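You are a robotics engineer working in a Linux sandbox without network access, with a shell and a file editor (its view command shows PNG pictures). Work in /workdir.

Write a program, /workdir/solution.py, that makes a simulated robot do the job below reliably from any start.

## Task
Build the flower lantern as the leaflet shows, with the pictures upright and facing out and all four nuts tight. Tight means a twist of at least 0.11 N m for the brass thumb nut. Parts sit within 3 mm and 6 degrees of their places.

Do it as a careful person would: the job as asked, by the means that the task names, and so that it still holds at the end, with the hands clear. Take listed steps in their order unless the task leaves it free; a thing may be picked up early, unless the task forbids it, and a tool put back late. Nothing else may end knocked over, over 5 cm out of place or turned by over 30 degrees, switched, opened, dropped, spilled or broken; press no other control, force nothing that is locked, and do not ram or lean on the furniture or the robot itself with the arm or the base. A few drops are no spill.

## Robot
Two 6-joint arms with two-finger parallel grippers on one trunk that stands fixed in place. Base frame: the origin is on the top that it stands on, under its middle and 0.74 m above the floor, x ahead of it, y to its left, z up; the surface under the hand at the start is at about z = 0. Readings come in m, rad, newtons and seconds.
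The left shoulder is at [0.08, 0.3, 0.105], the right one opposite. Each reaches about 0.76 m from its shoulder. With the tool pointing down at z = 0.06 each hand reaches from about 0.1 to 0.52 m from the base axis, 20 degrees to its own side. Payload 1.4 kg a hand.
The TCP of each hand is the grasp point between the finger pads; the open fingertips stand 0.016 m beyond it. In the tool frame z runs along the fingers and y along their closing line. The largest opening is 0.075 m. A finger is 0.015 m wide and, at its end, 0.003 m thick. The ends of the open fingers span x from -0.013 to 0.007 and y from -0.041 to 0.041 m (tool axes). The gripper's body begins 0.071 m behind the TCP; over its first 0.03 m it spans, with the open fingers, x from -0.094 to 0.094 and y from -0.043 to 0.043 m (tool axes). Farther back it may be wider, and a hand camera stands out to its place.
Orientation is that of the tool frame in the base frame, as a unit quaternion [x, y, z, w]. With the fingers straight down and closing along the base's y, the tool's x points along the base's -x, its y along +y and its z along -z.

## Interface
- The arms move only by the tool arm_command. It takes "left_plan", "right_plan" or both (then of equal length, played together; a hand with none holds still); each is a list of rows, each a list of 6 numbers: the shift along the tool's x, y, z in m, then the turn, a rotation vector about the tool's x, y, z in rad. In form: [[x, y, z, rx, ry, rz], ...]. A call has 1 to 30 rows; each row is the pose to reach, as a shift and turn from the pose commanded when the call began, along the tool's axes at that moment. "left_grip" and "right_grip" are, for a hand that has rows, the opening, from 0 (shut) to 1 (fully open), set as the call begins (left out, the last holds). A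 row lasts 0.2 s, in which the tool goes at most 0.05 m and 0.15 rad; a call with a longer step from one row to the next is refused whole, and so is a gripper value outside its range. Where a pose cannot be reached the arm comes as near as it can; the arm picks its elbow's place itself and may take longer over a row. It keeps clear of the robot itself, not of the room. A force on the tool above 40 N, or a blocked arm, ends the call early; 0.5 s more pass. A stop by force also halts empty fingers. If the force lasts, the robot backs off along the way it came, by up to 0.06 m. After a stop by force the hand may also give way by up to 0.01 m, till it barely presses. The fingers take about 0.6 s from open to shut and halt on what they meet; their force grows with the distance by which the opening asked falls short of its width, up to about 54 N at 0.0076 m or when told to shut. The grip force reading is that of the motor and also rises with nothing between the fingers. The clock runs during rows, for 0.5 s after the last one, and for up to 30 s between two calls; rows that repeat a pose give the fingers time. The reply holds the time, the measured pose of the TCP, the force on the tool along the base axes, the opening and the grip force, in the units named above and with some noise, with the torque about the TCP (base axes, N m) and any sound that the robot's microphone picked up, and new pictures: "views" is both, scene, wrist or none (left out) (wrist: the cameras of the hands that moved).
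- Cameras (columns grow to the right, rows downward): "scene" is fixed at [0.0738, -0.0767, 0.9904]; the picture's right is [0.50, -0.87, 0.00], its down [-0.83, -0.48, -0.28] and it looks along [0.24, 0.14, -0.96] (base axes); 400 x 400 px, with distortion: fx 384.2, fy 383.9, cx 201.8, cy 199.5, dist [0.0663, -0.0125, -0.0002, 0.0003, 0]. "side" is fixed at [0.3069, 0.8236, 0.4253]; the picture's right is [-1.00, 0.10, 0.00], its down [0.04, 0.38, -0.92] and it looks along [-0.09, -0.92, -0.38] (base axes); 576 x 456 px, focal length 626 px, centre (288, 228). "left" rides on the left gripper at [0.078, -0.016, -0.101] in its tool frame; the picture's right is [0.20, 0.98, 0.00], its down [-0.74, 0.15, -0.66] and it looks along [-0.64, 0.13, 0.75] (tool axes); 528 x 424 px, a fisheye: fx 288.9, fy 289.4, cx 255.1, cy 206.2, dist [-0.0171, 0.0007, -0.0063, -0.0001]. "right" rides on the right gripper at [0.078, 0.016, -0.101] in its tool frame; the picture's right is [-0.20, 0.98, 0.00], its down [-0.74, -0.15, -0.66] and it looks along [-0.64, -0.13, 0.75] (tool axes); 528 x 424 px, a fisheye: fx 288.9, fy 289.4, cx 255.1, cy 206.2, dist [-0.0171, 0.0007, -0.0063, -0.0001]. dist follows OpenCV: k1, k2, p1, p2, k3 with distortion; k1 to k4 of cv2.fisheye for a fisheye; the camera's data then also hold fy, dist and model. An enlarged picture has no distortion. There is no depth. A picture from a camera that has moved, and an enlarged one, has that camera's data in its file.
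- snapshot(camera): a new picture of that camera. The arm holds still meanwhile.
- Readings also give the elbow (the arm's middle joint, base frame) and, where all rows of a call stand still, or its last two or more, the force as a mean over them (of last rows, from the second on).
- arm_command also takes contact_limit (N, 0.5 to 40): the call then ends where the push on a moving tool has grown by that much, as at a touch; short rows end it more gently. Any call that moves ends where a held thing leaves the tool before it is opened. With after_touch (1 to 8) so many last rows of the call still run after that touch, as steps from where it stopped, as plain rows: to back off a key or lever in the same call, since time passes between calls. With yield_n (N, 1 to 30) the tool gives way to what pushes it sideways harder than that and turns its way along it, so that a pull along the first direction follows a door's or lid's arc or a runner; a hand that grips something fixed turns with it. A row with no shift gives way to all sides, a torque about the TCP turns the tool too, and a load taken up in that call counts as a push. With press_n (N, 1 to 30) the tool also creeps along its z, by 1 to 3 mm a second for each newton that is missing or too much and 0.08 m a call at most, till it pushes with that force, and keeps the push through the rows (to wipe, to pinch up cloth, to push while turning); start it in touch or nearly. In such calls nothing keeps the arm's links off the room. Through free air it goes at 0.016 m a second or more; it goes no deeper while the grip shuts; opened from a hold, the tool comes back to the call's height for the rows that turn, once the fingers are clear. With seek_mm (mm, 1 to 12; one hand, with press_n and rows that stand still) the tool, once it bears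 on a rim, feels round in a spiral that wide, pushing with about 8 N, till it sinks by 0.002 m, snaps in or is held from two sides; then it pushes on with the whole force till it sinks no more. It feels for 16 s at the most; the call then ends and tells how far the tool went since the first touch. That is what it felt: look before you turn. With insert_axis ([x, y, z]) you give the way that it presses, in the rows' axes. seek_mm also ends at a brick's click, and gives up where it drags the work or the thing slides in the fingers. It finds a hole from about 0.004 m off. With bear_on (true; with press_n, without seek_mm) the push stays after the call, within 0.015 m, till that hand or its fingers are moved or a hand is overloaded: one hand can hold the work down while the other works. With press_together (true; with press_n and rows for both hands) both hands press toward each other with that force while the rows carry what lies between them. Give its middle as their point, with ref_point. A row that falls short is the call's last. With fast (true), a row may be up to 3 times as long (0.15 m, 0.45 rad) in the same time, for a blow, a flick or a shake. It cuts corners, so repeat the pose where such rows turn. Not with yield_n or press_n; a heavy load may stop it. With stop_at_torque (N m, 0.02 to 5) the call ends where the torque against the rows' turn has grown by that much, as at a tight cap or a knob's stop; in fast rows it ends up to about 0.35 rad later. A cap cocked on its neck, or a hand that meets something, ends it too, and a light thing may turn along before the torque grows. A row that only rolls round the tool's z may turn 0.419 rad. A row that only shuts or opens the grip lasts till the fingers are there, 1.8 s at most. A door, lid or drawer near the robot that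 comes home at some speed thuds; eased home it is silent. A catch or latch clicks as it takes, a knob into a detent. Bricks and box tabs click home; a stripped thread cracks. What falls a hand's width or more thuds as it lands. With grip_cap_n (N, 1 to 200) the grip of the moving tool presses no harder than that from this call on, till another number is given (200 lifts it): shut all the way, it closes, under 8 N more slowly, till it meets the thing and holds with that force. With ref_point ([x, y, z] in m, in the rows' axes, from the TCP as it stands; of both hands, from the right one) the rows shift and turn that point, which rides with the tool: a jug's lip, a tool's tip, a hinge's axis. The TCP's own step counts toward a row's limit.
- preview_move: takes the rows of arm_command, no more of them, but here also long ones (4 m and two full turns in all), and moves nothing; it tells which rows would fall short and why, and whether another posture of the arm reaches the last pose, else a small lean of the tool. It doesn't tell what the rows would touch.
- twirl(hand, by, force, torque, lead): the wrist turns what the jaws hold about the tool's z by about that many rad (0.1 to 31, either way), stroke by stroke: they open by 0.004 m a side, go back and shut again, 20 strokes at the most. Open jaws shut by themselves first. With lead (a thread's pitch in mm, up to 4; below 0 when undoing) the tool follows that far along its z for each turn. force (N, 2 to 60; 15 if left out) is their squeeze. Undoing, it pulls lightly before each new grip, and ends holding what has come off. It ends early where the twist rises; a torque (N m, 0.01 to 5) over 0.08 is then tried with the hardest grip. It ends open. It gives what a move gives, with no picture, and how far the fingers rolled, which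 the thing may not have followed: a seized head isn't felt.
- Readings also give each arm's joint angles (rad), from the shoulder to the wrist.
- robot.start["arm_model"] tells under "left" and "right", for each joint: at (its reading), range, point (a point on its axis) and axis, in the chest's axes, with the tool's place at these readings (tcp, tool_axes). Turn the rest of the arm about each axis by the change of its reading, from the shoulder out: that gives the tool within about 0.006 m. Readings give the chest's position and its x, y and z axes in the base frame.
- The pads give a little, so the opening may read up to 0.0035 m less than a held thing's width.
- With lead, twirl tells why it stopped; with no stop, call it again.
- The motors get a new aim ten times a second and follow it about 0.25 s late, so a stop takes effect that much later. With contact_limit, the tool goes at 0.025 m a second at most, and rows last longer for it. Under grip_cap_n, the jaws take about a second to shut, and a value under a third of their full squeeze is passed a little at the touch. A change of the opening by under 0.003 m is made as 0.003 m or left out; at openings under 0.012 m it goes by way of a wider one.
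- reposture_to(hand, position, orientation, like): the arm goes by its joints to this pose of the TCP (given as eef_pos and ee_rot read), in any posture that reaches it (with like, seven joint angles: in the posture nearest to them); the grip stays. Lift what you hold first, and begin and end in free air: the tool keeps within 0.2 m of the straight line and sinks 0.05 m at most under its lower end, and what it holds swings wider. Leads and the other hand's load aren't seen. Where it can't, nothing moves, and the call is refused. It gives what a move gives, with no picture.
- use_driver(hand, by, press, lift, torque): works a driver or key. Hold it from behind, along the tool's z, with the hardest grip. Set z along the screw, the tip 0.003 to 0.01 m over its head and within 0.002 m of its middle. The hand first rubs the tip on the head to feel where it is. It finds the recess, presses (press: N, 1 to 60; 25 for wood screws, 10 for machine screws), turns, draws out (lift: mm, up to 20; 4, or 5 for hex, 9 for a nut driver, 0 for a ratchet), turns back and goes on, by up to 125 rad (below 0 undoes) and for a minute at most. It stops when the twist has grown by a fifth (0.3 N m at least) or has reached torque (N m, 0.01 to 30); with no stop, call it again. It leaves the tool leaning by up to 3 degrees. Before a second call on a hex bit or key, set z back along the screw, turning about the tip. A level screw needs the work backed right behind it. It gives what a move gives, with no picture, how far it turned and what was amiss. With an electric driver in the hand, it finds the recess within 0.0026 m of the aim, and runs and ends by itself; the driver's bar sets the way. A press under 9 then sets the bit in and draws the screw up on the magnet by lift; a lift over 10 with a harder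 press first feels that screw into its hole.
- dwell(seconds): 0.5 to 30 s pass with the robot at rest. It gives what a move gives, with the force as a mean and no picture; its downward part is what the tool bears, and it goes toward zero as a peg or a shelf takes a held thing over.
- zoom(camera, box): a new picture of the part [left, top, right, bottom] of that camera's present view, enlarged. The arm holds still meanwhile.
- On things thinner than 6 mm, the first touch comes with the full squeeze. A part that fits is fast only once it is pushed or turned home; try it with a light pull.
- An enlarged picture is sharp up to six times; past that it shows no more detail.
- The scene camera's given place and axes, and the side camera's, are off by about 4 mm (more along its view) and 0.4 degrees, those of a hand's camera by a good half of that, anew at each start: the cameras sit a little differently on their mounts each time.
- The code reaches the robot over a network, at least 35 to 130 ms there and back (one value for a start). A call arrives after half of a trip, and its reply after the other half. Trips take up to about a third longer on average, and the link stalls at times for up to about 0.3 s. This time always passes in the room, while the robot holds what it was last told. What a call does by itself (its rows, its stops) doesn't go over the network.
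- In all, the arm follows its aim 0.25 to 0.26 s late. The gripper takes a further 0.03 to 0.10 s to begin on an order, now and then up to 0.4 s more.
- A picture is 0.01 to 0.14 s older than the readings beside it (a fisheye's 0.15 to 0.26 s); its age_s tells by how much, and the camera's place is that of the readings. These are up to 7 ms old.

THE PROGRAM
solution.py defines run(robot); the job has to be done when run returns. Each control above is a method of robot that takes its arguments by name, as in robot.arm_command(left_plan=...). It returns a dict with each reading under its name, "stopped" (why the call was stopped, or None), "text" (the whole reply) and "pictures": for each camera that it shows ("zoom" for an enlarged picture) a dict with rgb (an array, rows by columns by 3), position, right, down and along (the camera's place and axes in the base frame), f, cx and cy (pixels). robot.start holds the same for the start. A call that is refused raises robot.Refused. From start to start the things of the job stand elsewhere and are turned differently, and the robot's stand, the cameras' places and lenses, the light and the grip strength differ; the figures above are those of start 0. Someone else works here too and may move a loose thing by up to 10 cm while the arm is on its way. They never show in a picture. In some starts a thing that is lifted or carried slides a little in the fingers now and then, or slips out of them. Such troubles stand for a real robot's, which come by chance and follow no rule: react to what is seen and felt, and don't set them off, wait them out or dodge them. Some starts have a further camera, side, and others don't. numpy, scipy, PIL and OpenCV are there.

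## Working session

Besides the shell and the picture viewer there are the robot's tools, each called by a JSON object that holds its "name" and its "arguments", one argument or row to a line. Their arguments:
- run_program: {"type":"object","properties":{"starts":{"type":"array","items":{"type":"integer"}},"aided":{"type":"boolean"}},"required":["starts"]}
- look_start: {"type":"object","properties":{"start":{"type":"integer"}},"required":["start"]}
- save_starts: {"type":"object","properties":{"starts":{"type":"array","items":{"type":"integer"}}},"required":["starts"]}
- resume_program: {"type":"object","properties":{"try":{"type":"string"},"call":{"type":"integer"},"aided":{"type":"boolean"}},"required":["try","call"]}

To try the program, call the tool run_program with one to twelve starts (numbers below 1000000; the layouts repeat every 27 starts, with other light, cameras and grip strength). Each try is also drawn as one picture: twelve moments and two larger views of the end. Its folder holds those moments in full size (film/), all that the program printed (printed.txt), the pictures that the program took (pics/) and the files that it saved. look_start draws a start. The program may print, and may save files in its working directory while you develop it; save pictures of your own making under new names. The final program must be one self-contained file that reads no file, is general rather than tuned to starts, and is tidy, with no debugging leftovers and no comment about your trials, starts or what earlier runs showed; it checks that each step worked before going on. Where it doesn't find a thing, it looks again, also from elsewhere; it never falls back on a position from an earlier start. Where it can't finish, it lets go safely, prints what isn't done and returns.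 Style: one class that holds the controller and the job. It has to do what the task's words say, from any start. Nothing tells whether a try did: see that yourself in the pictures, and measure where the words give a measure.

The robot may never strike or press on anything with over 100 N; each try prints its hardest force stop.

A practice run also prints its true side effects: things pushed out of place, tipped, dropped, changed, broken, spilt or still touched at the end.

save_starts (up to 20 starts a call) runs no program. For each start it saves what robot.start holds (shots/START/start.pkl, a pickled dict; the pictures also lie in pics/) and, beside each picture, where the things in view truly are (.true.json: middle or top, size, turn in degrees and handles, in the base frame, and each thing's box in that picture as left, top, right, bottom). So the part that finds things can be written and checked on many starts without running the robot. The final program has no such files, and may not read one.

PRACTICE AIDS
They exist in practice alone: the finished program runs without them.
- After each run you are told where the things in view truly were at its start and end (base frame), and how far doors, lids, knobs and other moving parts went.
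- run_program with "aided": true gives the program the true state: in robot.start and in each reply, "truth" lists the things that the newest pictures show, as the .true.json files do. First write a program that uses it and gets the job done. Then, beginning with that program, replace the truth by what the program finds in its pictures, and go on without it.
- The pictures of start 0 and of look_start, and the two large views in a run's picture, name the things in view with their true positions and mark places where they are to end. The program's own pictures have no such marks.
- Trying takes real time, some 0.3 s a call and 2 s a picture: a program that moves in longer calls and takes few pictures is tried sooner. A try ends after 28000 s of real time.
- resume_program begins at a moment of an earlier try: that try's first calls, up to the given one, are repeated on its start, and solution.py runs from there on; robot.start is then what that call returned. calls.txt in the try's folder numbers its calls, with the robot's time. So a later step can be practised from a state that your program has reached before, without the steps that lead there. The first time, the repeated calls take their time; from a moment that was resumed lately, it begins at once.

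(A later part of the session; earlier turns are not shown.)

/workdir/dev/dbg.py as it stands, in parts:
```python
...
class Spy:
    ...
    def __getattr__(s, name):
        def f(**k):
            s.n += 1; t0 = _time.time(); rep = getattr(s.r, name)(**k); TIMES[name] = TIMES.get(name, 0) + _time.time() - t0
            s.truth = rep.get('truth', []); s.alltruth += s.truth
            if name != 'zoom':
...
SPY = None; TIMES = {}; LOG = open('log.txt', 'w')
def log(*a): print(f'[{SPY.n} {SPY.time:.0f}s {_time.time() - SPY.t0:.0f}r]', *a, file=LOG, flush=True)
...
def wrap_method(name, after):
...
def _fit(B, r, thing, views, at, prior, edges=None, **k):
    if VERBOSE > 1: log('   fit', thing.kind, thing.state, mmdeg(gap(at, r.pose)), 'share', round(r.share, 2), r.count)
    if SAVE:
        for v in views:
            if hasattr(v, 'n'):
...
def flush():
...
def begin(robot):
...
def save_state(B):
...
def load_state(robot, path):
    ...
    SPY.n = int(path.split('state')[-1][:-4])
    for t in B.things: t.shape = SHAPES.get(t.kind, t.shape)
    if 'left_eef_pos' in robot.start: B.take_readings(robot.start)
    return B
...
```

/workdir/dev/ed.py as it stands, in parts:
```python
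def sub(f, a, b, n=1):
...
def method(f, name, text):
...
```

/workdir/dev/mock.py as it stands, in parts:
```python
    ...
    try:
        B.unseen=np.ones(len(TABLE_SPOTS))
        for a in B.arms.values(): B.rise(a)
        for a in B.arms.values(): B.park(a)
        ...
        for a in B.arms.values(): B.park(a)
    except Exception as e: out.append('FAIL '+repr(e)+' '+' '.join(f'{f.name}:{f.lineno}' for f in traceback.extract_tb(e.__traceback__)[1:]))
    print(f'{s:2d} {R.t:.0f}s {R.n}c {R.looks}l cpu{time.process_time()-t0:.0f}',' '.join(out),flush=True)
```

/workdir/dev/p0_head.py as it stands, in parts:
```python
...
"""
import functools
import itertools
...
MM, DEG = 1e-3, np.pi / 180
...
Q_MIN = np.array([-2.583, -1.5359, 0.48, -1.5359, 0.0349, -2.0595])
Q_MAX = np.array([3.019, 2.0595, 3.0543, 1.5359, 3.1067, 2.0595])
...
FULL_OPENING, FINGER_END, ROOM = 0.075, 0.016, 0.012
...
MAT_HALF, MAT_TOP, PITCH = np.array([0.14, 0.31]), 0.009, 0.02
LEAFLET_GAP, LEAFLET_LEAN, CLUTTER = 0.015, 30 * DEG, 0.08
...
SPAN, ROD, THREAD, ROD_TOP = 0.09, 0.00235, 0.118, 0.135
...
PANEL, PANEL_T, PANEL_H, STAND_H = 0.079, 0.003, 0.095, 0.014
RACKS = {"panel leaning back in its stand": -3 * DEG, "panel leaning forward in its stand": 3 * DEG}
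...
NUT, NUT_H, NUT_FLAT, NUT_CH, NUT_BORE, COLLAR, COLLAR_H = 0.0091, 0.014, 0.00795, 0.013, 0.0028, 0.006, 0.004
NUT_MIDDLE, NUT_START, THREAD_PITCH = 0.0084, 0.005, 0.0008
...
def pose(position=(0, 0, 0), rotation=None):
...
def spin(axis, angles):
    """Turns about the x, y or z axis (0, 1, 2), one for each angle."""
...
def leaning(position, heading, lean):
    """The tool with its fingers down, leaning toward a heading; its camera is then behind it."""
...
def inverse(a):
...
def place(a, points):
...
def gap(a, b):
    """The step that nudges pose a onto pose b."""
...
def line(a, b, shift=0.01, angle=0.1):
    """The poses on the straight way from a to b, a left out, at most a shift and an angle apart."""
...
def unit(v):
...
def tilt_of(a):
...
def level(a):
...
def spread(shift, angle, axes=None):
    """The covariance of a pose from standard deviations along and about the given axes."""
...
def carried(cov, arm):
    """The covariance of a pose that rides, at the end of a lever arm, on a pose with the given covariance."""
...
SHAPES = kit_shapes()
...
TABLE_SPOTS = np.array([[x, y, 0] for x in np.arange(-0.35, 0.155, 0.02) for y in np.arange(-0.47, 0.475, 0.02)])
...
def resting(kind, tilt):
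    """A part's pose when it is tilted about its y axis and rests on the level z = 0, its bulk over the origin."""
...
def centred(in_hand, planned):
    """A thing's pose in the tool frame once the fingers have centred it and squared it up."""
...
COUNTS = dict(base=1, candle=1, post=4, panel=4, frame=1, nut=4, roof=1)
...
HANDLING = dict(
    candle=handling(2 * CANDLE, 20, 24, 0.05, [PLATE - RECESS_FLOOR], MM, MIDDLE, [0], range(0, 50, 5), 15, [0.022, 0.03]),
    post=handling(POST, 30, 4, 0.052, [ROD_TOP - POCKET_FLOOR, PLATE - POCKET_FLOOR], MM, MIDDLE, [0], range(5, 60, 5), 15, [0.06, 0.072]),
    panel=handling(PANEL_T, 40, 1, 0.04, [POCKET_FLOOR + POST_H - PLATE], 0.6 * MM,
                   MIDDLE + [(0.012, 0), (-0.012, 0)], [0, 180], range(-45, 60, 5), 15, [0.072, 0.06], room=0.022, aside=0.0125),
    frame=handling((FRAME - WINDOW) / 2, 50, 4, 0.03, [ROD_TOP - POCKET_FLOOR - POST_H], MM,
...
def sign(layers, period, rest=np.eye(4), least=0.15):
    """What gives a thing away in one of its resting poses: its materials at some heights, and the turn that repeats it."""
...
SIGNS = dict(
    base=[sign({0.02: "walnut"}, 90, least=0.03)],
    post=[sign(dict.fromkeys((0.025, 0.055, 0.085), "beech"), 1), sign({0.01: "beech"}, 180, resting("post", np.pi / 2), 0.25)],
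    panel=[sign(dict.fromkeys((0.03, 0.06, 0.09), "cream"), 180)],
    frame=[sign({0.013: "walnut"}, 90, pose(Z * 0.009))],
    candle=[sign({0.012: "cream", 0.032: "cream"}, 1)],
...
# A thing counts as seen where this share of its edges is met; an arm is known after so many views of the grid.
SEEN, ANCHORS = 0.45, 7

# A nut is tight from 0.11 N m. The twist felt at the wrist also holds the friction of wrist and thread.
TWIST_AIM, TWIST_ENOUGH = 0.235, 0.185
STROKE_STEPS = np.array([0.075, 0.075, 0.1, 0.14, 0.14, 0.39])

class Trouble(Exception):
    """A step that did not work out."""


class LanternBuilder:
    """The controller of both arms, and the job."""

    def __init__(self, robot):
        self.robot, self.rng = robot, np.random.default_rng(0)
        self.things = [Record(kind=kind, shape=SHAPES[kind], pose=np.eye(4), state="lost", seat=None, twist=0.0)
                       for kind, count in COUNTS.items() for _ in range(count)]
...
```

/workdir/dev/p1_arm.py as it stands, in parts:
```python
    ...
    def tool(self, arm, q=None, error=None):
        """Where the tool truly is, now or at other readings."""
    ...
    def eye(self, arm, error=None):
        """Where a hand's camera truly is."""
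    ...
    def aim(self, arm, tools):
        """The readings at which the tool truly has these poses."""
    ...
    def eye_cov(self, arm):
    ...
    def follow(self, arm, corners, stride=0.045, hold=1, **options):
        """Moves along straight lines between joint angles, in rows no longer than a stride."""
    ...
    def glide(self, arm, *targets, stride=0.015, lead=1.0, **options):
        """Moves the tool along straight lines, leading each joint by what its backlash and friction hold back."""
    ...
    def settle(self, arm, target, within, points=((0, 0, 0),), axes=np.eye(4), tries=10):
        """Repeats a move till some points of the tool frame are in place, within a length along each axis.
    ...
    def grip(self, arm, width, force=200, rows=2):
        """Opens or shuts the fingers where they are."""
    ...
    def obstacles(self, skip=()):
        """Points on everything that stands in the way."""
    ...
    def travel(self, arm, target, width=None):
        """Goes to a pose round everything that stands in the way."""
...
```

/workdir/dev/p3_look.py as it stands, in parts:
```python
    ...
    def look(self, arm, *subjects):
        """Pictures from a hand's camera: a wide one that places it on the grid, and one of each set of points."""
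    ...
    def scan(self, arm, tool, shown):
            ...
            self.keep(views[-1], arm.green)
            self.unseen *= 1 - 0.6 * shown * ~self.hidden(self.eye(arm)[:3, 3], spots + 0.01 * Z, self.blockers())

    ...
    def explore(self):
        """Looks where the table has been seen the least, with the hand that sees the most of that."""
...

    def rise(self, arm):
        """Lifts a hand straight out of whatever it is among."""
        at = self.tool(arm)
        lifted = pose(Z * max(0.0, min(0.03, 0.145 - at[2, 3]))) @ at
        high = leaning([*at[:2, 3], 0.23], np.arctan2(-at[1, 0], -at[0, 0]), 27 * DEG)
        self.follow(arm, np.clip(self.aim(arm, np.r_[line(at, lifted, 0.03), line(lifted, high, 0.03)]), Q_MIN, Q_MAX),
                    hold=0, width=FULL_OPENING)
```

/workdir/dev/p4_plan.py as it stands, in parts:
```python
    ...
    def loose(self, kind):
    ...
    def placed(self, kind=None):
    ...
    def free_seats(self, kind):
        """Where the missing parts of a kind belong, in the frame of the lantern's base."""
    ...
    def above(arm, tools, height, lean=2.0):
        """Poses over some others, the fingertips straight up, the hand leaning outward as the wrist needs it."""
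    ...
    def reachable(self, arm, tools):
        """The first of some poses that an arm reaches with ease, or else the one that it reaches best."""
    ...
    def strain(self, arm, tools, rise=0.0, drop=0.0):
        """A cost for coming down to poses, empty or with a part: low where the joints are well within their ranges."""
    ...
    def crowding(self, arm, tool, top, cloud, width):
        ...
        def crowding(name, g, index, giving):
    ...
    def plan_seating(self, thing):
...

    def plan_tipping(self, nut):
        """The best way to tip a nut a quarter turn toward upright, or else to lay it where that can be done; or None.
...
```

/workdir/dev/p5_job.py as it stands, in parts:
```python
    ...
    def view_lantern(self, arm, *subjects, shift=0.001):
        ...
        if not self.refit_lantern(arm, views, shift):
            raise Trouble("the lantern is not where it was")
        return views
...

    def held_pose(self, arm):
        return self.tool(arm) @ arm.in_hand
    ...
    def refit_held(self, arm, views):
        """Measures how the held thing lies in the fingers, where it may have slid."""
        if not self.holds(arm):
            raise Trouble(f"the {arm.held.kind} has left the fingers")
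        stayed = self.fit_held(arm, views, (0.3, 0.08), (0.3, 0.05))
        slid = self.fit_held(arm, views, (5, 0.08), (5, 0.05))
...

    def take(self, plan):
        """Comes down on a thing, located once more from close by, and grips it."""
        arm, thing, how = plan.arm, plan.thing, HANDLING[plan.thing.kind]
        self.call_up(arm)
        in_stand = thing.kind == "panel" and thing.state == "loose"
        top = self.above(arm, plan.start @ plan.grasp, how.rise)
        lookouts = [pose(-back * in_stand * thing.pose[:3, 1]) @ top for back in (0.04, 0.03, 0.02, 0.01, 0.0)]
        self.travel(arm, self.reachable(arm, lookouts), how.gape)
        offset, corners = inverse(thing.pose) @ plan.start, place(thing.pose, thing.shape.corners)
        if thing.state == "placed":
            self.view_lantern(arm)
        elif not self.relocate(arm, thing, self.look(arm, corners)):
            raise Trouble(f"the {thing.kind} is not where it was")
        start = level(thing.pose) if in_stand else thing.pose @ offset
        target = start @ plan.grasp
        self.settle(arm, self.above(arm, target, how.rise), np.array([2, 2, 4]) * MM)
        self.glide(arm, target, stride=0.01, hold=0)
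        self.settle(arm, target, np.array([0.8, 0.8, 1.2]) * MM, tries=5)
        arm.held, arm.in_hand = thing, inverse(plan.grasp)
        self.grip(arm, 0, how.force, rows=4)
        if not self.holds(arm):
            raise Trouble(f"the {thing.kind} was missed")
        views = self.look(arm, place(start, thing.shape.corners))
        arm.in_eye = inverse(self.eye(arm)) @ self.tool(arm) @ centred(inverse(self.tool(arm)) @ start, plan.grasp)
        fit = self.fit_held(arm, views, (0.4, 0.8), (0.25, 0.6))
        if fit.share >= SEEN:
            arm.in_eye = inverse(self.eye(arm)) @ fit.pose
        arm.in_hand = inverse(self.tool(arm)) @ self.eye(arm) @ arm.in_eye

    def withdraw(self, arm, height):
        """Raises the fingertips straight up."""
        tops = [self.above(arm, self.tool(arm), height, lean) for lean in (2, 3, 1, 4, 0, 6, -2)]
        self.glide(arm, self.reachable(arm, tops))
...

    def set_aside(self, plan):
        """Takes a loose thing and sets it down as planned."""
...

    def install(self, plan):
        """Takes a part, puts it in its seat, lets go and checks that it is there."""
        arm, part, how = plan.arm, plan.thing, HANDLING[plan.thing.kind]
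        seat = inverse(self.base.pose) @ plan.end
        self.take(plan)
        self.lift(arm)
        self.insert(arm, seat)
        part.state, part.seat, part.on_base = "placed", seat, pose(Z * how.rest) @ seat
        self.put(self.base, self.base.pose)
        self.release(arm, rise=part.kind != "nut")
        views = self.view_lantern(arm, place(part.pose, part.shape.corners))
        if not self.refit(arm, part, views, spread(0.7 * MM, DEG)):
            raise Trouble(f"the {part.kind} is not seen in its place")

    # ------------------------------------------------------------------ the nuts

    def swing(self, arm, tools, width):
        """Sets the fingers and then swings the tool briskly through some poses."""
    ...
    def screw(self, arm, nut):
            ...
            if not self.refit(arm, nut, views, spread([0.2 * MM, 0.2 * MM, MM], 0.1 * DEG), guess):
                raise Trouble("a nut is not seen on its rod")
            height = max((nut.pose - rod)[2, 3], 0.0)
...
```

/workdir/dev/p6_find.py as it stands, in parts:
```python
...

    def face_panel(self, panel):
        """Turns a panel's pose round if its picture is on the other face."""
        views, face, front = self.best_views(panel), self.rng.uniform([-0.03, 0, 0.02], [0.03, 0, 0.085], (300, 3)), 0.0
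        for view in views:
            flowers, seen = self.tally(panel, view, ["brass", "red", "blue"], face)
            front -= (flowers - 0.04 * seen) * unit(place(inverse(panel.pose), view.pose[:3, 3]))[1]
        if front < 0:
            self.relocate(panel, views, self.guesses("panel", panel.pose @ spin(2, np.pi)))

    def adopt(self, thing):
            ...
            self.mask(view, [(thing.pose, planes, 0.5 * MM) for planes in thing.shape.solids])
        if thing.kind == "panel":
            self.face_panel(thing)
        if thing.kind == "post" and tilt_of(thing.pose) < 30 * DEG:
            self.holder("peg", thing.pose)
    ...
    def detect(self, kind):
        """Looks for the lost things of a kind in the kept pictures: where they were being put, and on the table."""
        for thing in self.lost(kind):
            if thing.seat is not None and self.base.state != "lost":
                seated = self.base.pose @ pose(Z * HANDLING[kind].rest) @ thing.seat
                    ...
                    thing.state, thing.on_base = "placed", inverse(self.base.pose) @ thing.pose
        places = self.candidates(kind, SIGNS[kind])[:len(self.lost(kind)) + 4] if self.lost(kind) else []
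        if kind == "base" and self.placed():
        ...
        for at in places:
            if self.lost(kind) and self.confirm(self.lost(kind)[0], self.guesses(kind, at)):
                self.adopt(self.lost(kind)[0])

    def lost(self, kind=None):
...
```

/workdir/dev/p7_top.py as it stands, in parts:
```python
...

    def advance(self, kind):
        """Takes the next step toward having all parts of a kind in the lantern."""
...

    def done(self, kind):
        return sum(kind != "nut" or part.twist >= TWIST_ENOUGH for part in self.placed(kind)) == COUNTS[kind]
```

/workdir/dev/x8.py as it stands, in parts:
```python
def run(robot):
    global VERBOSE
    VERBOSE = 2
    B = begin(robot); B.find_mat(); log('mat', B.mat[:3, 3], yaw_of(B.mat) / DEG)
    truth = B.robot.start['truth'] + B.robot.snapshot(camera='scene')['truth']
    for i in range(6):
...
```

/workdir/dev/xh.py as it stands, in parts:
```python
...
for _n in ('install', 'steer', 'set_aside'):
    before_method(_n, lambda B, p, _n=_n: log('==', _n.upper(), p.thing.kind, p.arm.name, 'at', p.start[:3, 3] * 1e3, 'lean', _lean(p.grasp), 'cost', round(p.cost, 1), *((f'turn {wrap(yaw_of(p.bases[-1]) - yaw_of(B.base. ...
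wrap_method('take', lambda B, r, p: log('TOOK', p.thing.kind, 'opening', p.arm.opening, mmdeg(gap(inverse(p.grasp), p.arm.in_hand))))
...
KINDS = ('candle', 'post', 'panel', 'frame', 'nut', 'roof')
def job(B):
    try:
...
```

```bash
cd /workdir/dev; python3 - <<'E'
from ed import *
method('p6_find.py','face_panel','''    def face_panel(self, panel):
        """Turns a panel's pose round if its picture is on the other face. Returns whether the kept pictures tell."""
        face, front = self.rng.uniform([-0.03, 0, 0.02], [0.03, 0, 0.085], (300, 3)), 0.0
        for view in self.views:
            flowers, seen = self.tally(panel, view, ["brass", "red", "blue"], face)
            facing = unit(place(panel.pose, Z * PANEL_H / 2) - view.pose[:3, 3]) @ panel.pose[:3, 1]
            front += (flowers - 0.015 * seen) * np.sign(facing) * (abs(facing) > 0.45)
        return front > 10 or front < -10 and self.relocate(panel, self.best_views(panel), self.guesses("panel", panel.pose @ spin(2, np.pi)))
''')
sub('p6_find.py','''        if thing.kind == "panel":
            self.face_panel(thing)
''','')
sub('p6_find.py','''            if self.lost(kind) and self.confirm(self.lost(kind)[0], self.guesses(kind, at)):
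                self.adopt(self.lost(kind)[0])
''','''            for thing in self.lost(kind)[:1]:
                if self.confirm(thing, self.guesses(kind, at)) and (kind != "panel" or self.face_panel(thing)):
                    self.adopt(thing)
''')
sub('p0_head.py','''class Trouble(Exception):
    """A step that did not work out."""
''','''class Trouble(Exception):
    """A step that did not work out, and the thing, if any, that has to be searched for."""

    def __init__(self, what, lost=None):
        super().__init__(what)
        self.lost = lost
''')
sub('p5_job.py','raise Trouble("the lantern is not where it was")','raise Trouble("the lantern is not where it was", self.base)')
sub('p5_job.py','raise Trouble("a nut is not seen on its rod")','raise Trouble("a nut is not seen on its rod", nut)')
sub('p5_job.py','raise Trouble(f"the {part.kind} is not seen in its place")','raise Trouble(f"the {part.kind} is not seen in its place", part)')
method('p5_job.py','take','''    def take(self, plan):
        """Comes down on a thing, located once more from close by, and grips it."""
        arm, thing, how = plan.arm, plan.thing, HANDLING[plan.thing.kind]
        self.call_up(arm)
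        in_stand, before = thing.kind == "panel" and thing.state == "loose", thing.pose
        top = self.above(arm, plan.start @ plan.grasp, how.rise)
        lookouts = [pose(-back * in_stand * before[:3, 1]) @ top for back in (0.04, 0.03, 0.02, 0.01, 0.0)]
        self.travel(arm, self.reachable(arm, lookouts), how.gape)
        if thing.state == "placed":
            self.view_lantern(arm)
        elif not self.relocate(thing, self.look(arm, place(before, thing.shape.corners)), self.guesses(thing.kind, before),
                               carried(self.eye_cov(arm), (before - self.eye(arm))[:3, 3])):
            raise Trouble(f"the {thing.kind} is not where it was", thing)
        start = min(thing.pose @ how.turns @ inverse(before) @ plan.start, key=lambda at: np.linalg.norm(gap(at, plan.start)[3:]))
        if np.linalg.norm(gap(start, plan.start)[3:]) > 12 * DEG:
            raise Trouble(f"the {thing.kind} lies otherwise than it seemed")
        target = start @ plan.grasp
        self.settle(arm, self.above(arm, target, how.rise), np.array([2, 2, 4]) * MM)
        self.glide(arm, target, stride=0.01, hold=0)
        self.settle(arm, target, np.array([0.8, 0.8, 1.2]) * MM, tries=5)
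        arm.held, arm.in_hand, thing.home, thing.shape = thing, inverse(plan.grasp), start, SHAPES[thing.kind]
        if in_stand:
            self.holder("stand", start)
        self.grip(arm, 0, how.force, rows=4)
        self.check_hold(arm)
        views = self.look(arm, place(start, thing.shape.corners))
        arm.in_eye = inverse(self.eye(arm)) @ self.tool(arm) @ centred(inverse(self.tool(arm)) @ start, plan.grasp)
        fit = self.fit_held(arm, views, (0.4, 0.8), (0.25, 0.6))
        if fit.share >= SEEN:
            arm.in_eye = inverse(self.eye(arm)) @ fit.pose
        arm.in_hand = inverse(self.tool(arm)) @ self.eye(arm) @ arm.in_eye
''')
sub('p5_job.py','''    def held_pose(self, arm):''','''    def check_hold(self, arm):
        if not self.holds(arm):
            raise Trouble(f"the {arm.held.kind} is not in the fingers")

    def held_pose(self, arm):''')
sub('p5_job.py','''        if not self.holds(arm):
            raise Trouble(f"the {arm.held.kind} has left the fingers")
''','''        self.check_hold(arm)
''',2)
method('p5_job.py','set_aside','''    def set_down(self, arm, end):
        """Carries the held thing over a pose, lowers it there and lets go."""
        thing = arm.held
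        self.travel(arm, pose(Z * 0.03) @ end @ inverse(arm.in_hand))
        self.refit_held(arm, self.look(arm, place(self.held_pose(arm), thing.shape.corners)))
        for attempt in range(5 if thing.kind in ("post", "panel") else 0):
            shifted = end @ pose(Y * (0, 1, -1, 2, -2)[attempt] * 0.7 * MM)
            if self.enter(arm, np.array([pose(Z * (STAND_H + 0.003)), pose(Z * 0.005)]) @ shifted, [0 * Z], (0.5, 0.4, 1.5)) < 0.003:
                break
        self.lower(arm, end, 0, stride=0.008)
        self.settle(arm, end @ inverse(arm.in_hand), np.array([3, 3, 1]) * MM, tries=3)
        thing.pose, thing.state, thing.seat = self.held_pose(arm), "loose", None
        self.release(arm)

    def set_aside(self, plan):
        """Takes a loose thing and sets it down as planned, where it falls onto its nearest side or end."""
        thing = plan.thing
        self.take(plan)
        self.lift(plan.arm)
        self.set_down(plan.arm, plan.end)
        middle = place(thing.pose, Z * NUT_MIDDLE)
        floor = pose([*middle[:2], self.floor(middle)], Z * np.arctan2(-thing.pose[0, 1], thing.pose[1, 1]))
        thing.pose = floor @ resting("nut", np.round(tilt_of(thing.pose) / (np.pi / 2)) * np.pi / 2)
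''')
method('p5_job.py','install','''    def install(self, plan):
        """Takes a part unless it is held, puts it in its seat, lets go and checks that it is there."""
        arm, part, how = plan.arm, plan.thing, HANDLING[plan.thing.kind]
        seat = inverse(self.base.pose) @ plan.end
        if not arm.held:
            self.take(plan)
            self.lift(arm)
        self.call_up(arm)
        part.seat = seat
        self.insert(arm, seat)
        part.state, part.on_base = "placed", pose(Z * how.rest) @ seat
        self.put(self.base, self.base.pose)
        self.release(arm, rise=part.kind != "nut")
        views = self.view_lantern(arm, place(part.pose, part.shape.corners))
        if not self.refit(arm, part, views, spread(0.7 * MM, DEG)):
            raise Trouble(f"the {part.kind} is not seen in its place", part)
''')
sub('p4_plan.py','''    def plan_tipping(self, nut):''','''    def plan_seating_held(self, arm):
        """The best seat for the part that a hand holds, as it now lies in the fingers; or None."""
        how, cloud = HANDLING[arm.held.kind], self.obstacles()
        ends = (self.base.pose @ self.free_seats(arm.held.kind)[:, None] @ how.turns).reshape(-1, 4, 4)
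        tools = ends @ inverse(arm.in_hand)
        costs = self.strain(arm, tools, drop=how.drop - 0.004)
        for i in np.flatnonzero(np.isfinite(costs)):
            costs[i] += self.crowding(arm, tools[i], pose(Z * how.drop) @ tools[i], cloud, how.width + ROOM)
        return Record(cost=costs.min(), thing=arm.held, arm=arm, end=ends[costs.argmin()]) if np.isfinite(costs.min()) else None

    def plan_tipping(self, nut):''')
method('p3_look.py','rise','''    def rise(self, arm):
        """Lifts a hand straight out of whatever it is among, and what it holds over the lantern's rods."""
        at = self.tool(arm)
        height = MAT_TOP + ROD_TOP + 0.008 - self.held_pose(arm)[2, 3] if arm.held else min(0.03, 0.17 - at[2, 3])
        lifted = self.reachable(arm, [pose(Z * max(height, 0.0) * share) @ at for share in (1, 0.95, 0.9, 0.7, 0.4, 0)])
        high = leaning([*at[:2, 3], max(0.23, lifted[2, 3])], np.arctan2(-at[1, 0], -at[0, 0]), 27 * DEG)
        way = np.r_[line(at, lifted, 0.01), line(lifted, high, 0.03)]
        self.follow(arm, np.clip(self.aim(arm, way) + arm.bias, Q_MIN, Q_MAX), hold=0)
''')
s=open('p7_top.py').read()
s=s[:s.index('    def done(self')]+'''    def done(self, kind):
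        return sum(kind != "nut" or part.twist >= TWIST_ENOUGH for part in self.placed(kind)) == COUNTS[kind]

    def put_back(self, arm):
        """Sets the held thing down where it was taken from."""
        thing = arm.held
        self.call_up(arm)
        self.set_down(arm, thing.home)
        self.rise(arm)
        thing.state = "lost"

    def make_safe(self, trouble):
        """After a failed step: lets go of what has not been lifted, takes the hand clear, and notes what is lost."""
        arm = self.working
        if arm and arm.held and not (arm.held.state == "held" and self.holds(arm)):
            thing = arm.held
            thing.pose = self.held_pose(arm) if thing.state == "held" else thing.pose
            (self.base if thing.state == "placed" else thing).state = "lost"
            self.release(arm, rise=False)
        elif arm and not arm.held:
            self.grip(arm, max(arm.width, arm.opening + 0.006))
        if trouble.lost:
            trouble.lost.state = "lost"
        if arm:
            self.rise(arm)

    def step(self):
        """Takes the next step of the job. Returns whether there is more to do."""
        kind = next((kind for kind in HANDLING if not self.done(kind)), None)
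        needed = self.lost("base") or (not self.loose(kind) and self.lost(kind))
        if self.unsearched or needed:
            self.survey(self.unsearched)
        ...
'''
open('p7_top.py','w').write(s)
E
cat p6_find.py | sed -n '/def survey/,$p'
```

```text
    def survey(self, around=None):
        """Looks round the table, or first round a point, till all lost things are found or all places are seen."""
        spots = place(self.mat, TABLE_SPOTS)
        beyond = np.maximum(abs(TABLE_SPOTS[:, :2]) - MAT_HALF, 0)
        away = np.linalg.norm(beyond if around is None else (spots - around)[:, :2], axis=1)
        self.views, self.unseen = [], np.exp(-away / 0.1) * (spots[:, 0] > 0)
        for _ in range(12):
            if not self.lost():
                break
            self.ceiling = spots + Z * max(thing.shape.corners[:, 2].max() for thing in self.lost())
            self.explore()
            for kind in SIGNS:
                if self.lost(kind) and len(self.views) > 1:
                    self.detect(kind)
        ours = KDTree([thing.pose[:2, 3] for thing in self.things]).query(spots[:, :2])[0] < 0.11
        self.views, self.ceiling = [], spots[(beyond[:, 1] > 0.07) & ~ours] + Z * CLUTTER
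```

```bash
cd /workdir/dev; python3 - <<'E'
from ed import *
method('p6_find.py','survey','''    def survey(self):
        """Looks round the table till all lost things are found, first near where they were; the hands stay above them."""
        spots, beyond = place(self.mat, TABLE_SPOTS), np.maximum(abs(TABLE_SPOTS[:, :2]) - MAT_HALF, 0)
        self.views, self.unseen = [], np.exp(-np.linalg.norm(beyond, axis=1) / 0.1) * (spots[:, 0] > 0)
        if self.working:
            self.rise(self.working)
            self.unseen += 10 * np.exp(-(KDTree([thing.pose[:2, 3] for thing in self.lost()]).query(spots[:, :2])[0] / 0.1) ** 2)
        try:
            for _ in range(10):
                if self.lost():
                    self.ceiling = spots + Z * max(thing.shape.corners[:, 2].max() for thing in self.lost())
                    self.explore()
                    for kind in SIGNS:
                        self.detect(kind)
        finally:
            ours = KDTree([thing.pose[:2, 3] for thing in self.things]).query(spots[:, :2])[0] < 0.11
            self.views, self.ceiling = [], spots[(beyond[:, 1] > 0.07) & ~ours] + Z * CLUTTER
''')
sub('p6_find.py','''        for thing in self.lost(kind):
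            if thing.seat''','''        if len(self.views) < 2 or not self.lost(kind):
            return
        for thing in self.lost(kind):
            if thing.seat''')
sub('p6_find.py',' + 4] if self.lost(kind) else []',' + 4]')
sub('p3_look.py','''            self.unseen *= 1 - 0.6''','''            self.unseen *= 1 - 0.6''')
s=open('p7_top.py').read()
s=s[:s.index('    def advance(self')]+'''    def put_back(self, arm):
        """Sets the held thing down where it was taken from."""
        thing = arm.held
        self.call_up(arm)
        self.set_down(arm, thing.home)
        thing.state = "lost"

    def advance(self, kind):
        """Takes the next step toward having all parts of a kind in the lantern."""
        if self.lost("base"):
            raise Trouble("the lantern's base is not found")
        for arm in self.arms.values():
            if arm.held:
                plan = arm.held.seat is not None and arm.held.tries < 3 and self.plan_seating_held(arm)
                return self.install(plan) if plan else self.put_back(arm)
        for nut in self.placed("nut"):
            if nut.twist < TWIST_ENOUGH:
                return self.fasten(nut)
        for part in sorted(self.loose(kind), key=lambda thing: thing.pose[0, 3]):
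            if kind == "nut" and tilt_of(part.pose) > 30 * DEG:
                plan = self.plan_tipping(part)
                if plan:
                    return self.set_aside(plan)
                continue
            plan = self.plan_seating(part)
            if not self.steered and (not plan or plan.cost > dict(panel=2.9 if self.placed("panel") else 9, nut=4.3).get(kind, 9)):
                steering = self.plan_steering(part)
                if steering:
                    self.steered = True
                    return self.steer(steering)
            if plan:
                self.steered = False
                return self.install(plan)
        raise Trouble(f"no {kind} can be brought to its place")

    def undone(self):
        """The kinds of parts that are not all in place yet, or not tight, in the leaflet's order."""
        return [kind for kind in HANDLING
                if sum(kind != "nut" or part.twist >= TWIST_ENOUGH for part in self.placed(kind)) < COUNTS[kind]]

    def make_safe(self, trouble):
        """After a failed step: lets go of what has not been lifted, takes the hand clear, and notes what is lost."""
        arm = self.working
        if arm and arm.held and not (arm.held.state == "held" and self.holds(arm)):
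            thing = arm.held
            thing.pose = self.held_pose(arm) if thing.state == "held" else thing.pose
            (self.base if thing.state == "placed" else thing).state = "lost"
            self.release(arm, rise=False)
        elif arm and not arm.held and arm.width < 2 * NUT:
            self.grip(arm, 2 * NUT + ROOM)
        if trouble.lost:
            trouble.lost.state = "lost"
        if arm:
            self.rise(arm)

    def build(self):
        """Goes through the leaflet's steps; after one that fails, it goes on from what is then seen."""
        self.find_mat()
        attempts = collections.Counter()
        while self.undone():
            stage = sum(1 + (part.twist >= TWIST_ENOUGH) for part in self.placed())
            attempts[stage] += 1
            if attempts[stage] > ATTEMPTS:
                raise Trouble("the same step keeps failing")
            try:
                if self.lost():
                    self.survey()
                for kind in self.undone()[:1]:
                    self.advance(kind)
            except Trouble as trouble:
                print("Trying again:", trouble)
                self.make_safe(trouble)

    def clear_away(self):
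        """Puts back whatever is held and takes both hands away."""
        for arm in sorted(self.arms.values(), key=lambda arm: arm is not self.working):
            try:
                if arm.held:
                    self.put_back(arm)
                self.park(arm)
            except Trouble:
                if arm.held:
                    self.release(arm, rise=False)
                self.rise(arm)

    def run(self):
        try:
            self.build()
        except (Trouble, self.robot.Refused) as trouble:
            print("Giving up:", trouble)
        self.clear_away()
        print("Not done: " + ", ".join(self.undone()) if self.undone() else "The lantern is built.")


def run(robot):
    LanternBuilder(robot).run()
'''
open('p7_top.py','w').write(s)
sub('p0_head.py','import functools','import collections\nimport functools')
sub('p0_head.py','SEEN, ANCHORS = 0.45, 7','SEEN, ANCHORS = 0.45, 7\n\n# So many steps may be spent on getting one more part in place.\nATTEMPTS = 12')
sub('p5_job.py','        part.seat = seat\n','        part.seat, part.tries = seat, part.tries + 1\n')
sub('p5_job.py','''        arm.held, arm.in_hand, thing.home, thing.shape = thing, inverse(plan.grasp), start, SHAPES[thing.kind]
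''','''        arm.held, arm.in_hand = thing, inverse(plan.grasp)
        thing.home, thing.tries, thing.shape = start, 0, SHAPES[thing.kind]
''')
sub('p0_head.py','seat=None, twist=0.0)','seat=None, twist=0.0)')
# dev
s=open('xh.py').read()
s=s[:s.index('def job(B)')]+'''def _ms(B, t):
    log('TROUBLE', t, ' '.join(f'{f.name}:{f.lineno}' for f in _tb.extract_tb(t.__traceback__)[1:] if f.name != 'new'))
before_method('make_safe', _ms)
def _desc(t): return f"{t.kind}{np.round(t.pose[:3, 3] * 1e3).astype(int)}t{tilt_of(t.pose) / DEG:.0f} {vs_truth(t, t.pose @ (spin(0, -3 * DEG) if t.kind == 'panel' else np.eye(4)))}"
wrap_method('adopt', lambda B, r, t: log('FOUND', _desc(t)))
wrap_method('explore', lambda B, r: log('explored', B.working.name, len(B.views)))
wrap_method('survey', lambda B, r: (log('SURVEYED lost:', [t.kind for t in B.lost()]), save_state(B)))
wrap_method('advance', lambda B, r, k: save_state(B))
wrap_method('make_safe', lambda B, r, k: save_state(B))
wrap_method('relocate', lambda B, r, t, views, *a: t.state == 'loose' and log('RELOCATED', r, _desc(t)))
def job(B, first=None):
    try:
        if first: B.find_mat = first
        B.run(); log('END', B.undone()); print(round(SPY.time), 's')
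    except Exception as e:
        log('CRASH', repr(e), ' '.join(f'{f.name}:{f.lineno}' for f in _tb.extract_tb(e.__traceback__)[1:] if f.name != 'new')); save_state(B); print('CRASH', repr(e), SPY.time)
    finally: flush()
'''
s=s.replace("'at', p.start[:3, 3] * 1e3, 'lean', _lean(p.grasp),","*(('at', p.start[:3, 3] * 1e3, 'lean', _lean(p.grasp)) if hasattr(p, 'start') else ('held',)),")
open('xh.py','w').write(s)
open('x9.py','w').write('''def run(robot):
    global VERBOSE
    VERBOSE = 2
    job(begin(robot))
''')
sub('dbg.py','''    if SAVE:
        for v in views:''','''    if SAVE and thing.state != 'lost':
        for v in views:''')
sub('dbg.py',"if VERBOSE > 1: log('   fit',","if VERBOSE > 1 and (thing.state != 'lost' or r.share > .4): log('   fit',")
sub('dbg.py',"s.truth = rep.get('truth', []); s.alltruth += s.truth","s.truth = rep.get('truth', []) or getattr(s, 'truth', [])")
sub('dbg.py',"    for t in B.things: t.shape = SHAPES.get(t.kind, t.shape)\n","")
s=open('mock.py').read()
a=s.index('    try:\n        B.unseen'); b=s.index('    except Exception as e')
s=s[:a]+'''    try:
        B.unseen=np.ones(len(TABLE_SPOTS)); B.keep=lambda *a:0
        for t in B.things:
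            t.seat=None
            if t.kind=='panel': t.pose=level(t.pose); t.shape=SHAPES[list(RACKS)[0]]
        B.things=[t for t in B.things if t.kind!='stand']
        def relocate(thing,views,guesses,blur=0): return True
        B.relocate=relocate
        spots, beyond = place(B.mat, TABLE_SPOTS), np.maximum(abs(TABLE_SPOTS[:, :2]) - MAT_HALF, 0)
        ours = KDTree([thing.pose[:2, 3] for thing in B.things]).query(spots[:, :2])[0] < 0.11; B.ceiling=spots[(beyond[:, 1] > 0.07) & ~ours] + Z * CLUTTER
        for a in B.arms.values(): B.rise(a)
        for a in B.arms.values(): B.park(a)
        k=0; last=None
        while B.undone():
            kind=B.undone()[0]
            if kind!=last: out.append(kind[:3]+':'); k=0; last=kind
            B.advance(kind); k+=1; assert k<20
        for a in B.arms.values(): B.park(a)
'''+s[b:]
open('mock.py','w').write(s)
E
./mk.sh xh.py x9.py; SEED=1 timeout 500 python3 mock.py 0 2 8 22 20
```

```text
 0 794s 380c 119l cpu15 can: r1.4 pos: r1.7 l1.9 l1.1 l1.4 pan: l1.5 l1.9 l2.0 l2.4 fra: l1.0 nut: l2.2 l2.4 l2.5 Sl0.2 l2.7 roo: l0.7
 2 905s 460c 129l cpu18 can: r1.5 pos: r1.3 l1.6 l1.0 l1.3 pan: l1.5 l1.4 Sl2.9 l1.2 l1.5 fra: l1.4 nut: l2.1 Tr1.9 l2.2 Tl1.3 r2.9 l3.1 roo: l1.0
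 8 753s 362c 112l cpu17 can: r1.5 pos: r0.8 r0.8 r0.9 r0.9 pan: r0.9 Sr8.0 r1.1 r1.5 Sr1.5 r1.0 fra: r0.5 nut: r2.0 r2.2 r2.3 r2.4 roo: r0.5
22 823s 432c 123l cpu20 can: r1.5 pos: r1.0 r1.1 r1.2 r1.2 pan: r1.0 Sr9.7 r1.1 Sr4.8 r1.6 r2.3 fra: r1.1 nut: r2.5 Tr1.6 r2.5 r2.5 r2.6 roo: r0.9
20 901s 502c 130l cpu16 can: l1.5 pos: l1.2 l1.2 l1.5 l1.5 pan: l1.7 l2.2 l2.3 Sl1.8 l1.5 fra: l4.3 nut: l2.1 Tr2.5 Tl1.4 l2.6 l2.7 l2.9 roo: l0.9
```

```bash
cd /workdir/dev && wc -l p*.py && cat mk.sh xh.py x9.py
```

```text
   414 p0_head.py
   238 p1_arm.py
   247 p2_see.py
   134 p3_look.py
   192 p4_plan.py
   347 p5_job.py
   173 p6_find.py
   112 p7_top.py
    29 pic.py
  1886 total
#!/bin/bash
cd /workdir/dev; cat p[0-9]_*.py truth.py dbg.py $@ > ../solution.py
python3 -m py_compile ../solution.py
def before_method(name, before):
    old = getattr(LanternBuilder, name)
    def new(self, *a, **k):
        before(self, *a, **k); return old(self, *a, **k)
    setattr(LanternBuilder, name, new)
def _lean(G): return round(np.arctan2(-G[2, 0], -G[2, 2]) / DEG)
for _n in ('install', 'steer', 'set_aside'):
    before_method(_n, lambda B, p, _n=_n: log('==', _n.upper(), p.thing.kind, p.arm.name, *(('at', p.start[:3, 3] * 1e3, 'lean', _lean(p.grasp)) if hasattr(p, 'start') else ('held',)), 'cost', round(p.cost, 1), *((f'turn {wrap(yaw_of(p.bases[-1]) - yaw_of(B.base.pose)) / DEG:.0f}', (p.bases[-1] - B.base.pose)[:2, 3] * 1e3) if _n == 'steer' else ())))
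wrap_method('take', lambda B, r, p: log('TOOK', p.thing.kind, 'opening', p.arm.opening, mmdeg(gap(inverse(p.grasp), p.arm.in_hand))))
wrap_method('enter', lambda B, r, arm, *a: log('   lag', round(r * 1e3, 1), 'F', arm.force))
wrap_method('sight', lambda B, g, arm, seat: log('   REL', arm.held.kind, mmdeg(gap(g, B.held_pose(arm))), 'F', arm.force))
wrap_method('tighten', lambda B, r, *a: log('   TWIST', round(r, 3), np.array(B.twists) * 100))
wrap_method('install', lambda B, r, p: log('   SEATED', p.thing.kind, mmdeg(gap(p.thing.seat, p.thing.on_base))))
wrap_method('steer', lambda B, r, p: log('   STEERED', mmdeg(gap(p.bases[-1], B.base.pose))))
def _refit(B, r, arm, thing, *a):
    if thing.kind == 'nut' and thing.state == 'placed': log('   nut', r, mmdeg(gap(thing.seat, thing.on_base))[:22])
wrap_method('refit', _refit)
def vs_truth(thing, at):
    h = dict(base=.135, post=POST_H, panel=PANEL_H, frame=.008, nut=NUT_H, candle=.061, roof=ROOF_H)[thing.kind]
    c = place(at, Z * h / 2); ts = [t for t in getattr(SPY, 'truth', []) if t['name'].endswith(thing.kind)]
    if not ts: return ''
    t = min(ts, key=lambda t: np.linalg.norm(t['centre'] - c)); return f"T{np.round((c - t['centre']) * 1e3, 1)} tilt {tilt_of(at) / DEG:.1f}/{t['tilt']}"
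wrap_method('refit_held', lambda B, r, arm, views: log('   HELD', mmdeg(gap(B.plan_now, arm.in_hand)), vs_truth(arm.held, B.held_pose(arm))))
def _took(B, r, p): B.plan_now = p.arm.in_hand; log('   GRIPPED', vs_truth(p.thing, B.held_pose(p.arm)))
wrap_method('take', _took)
wrap_method('settle', lambda B, r, *a, **k: r or log('   not settled'))
def true(B, *names, low=.0):
    seen = {}
    for cam in ('scene', 'side'):
        if cam in CAMS or cam == 'scene':
            try: seen.update({(t['name'], tuple(t['centre'])): t for t in B.robot.snapshot(camera=cam).get('truth', [])})
            except Exception: pass
    for t in seen.values():
        if any(t['name'].endswith(n) for n in names) and t['centre'][2] > low: log('      TRUE', t['name'], t['centre'], t['yaw'], t['tilt'])
CAMS = ('side',)
KINDS = ('candle', 'post', 'panel', 'frame', 'nut', 'roof')
def _ms(B, t):
    log('TROUBLE', t, ' '.join(f'{f.name}:{f.lineno}' for f in _tb.extract_tb(t.__traceback__)[1:] if f.name != 'new'))
before_method('make_safe', _ms)
def _desc(t): return f"{t.kind}{np.round(t.pose[:3, 3] * 1e3).astype(int)}t{tilt_of(t.pose) / DEG:.0f} {vs_truth(t, t.pose @ (spin(0, -3 * DEG) if t.kind == 'panel' else np.eye(4)))}"
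wrap_method('adopt', lambda B, r, t: log('FOUND', _desc(t)))
wrap_method('explore', lambda B, r: log('explored', B.working.name, len(B.views)))
wrap_method('survey', lambda B, r: (log('SURVEYED lost:', [t.kind for t in B.lost()]), save_state(B)))
wrap_method('advance', lambda B, r, k: save_state(B))
wrap_method('make_safe', lambda B, r, k: save_state(B))
wrap_method('relocate', lambda B, r, t, views, *a: t.state == 'loose' and log('RELOCATED', r, _desc(t)))
def job(B, first=None):
    try:
        if first: B.find_mat = first
        B.run(); log('END', B.undone()); print(round(SPY.time), 's')
    except Exception as e:
        log('CRASH', repr(e), ' '.join(f'{f.name}:{f.lineno}' for f in _tb.extract_tb(e.__traceback__)[1:] if f.name != 'new')); save_state(B); print('CRASH', repr(e), SPY.time)
    finally: flush()
def run(robot):
    global VERBOSE
    VERBOSE = 2
    job(begin(robot))
```

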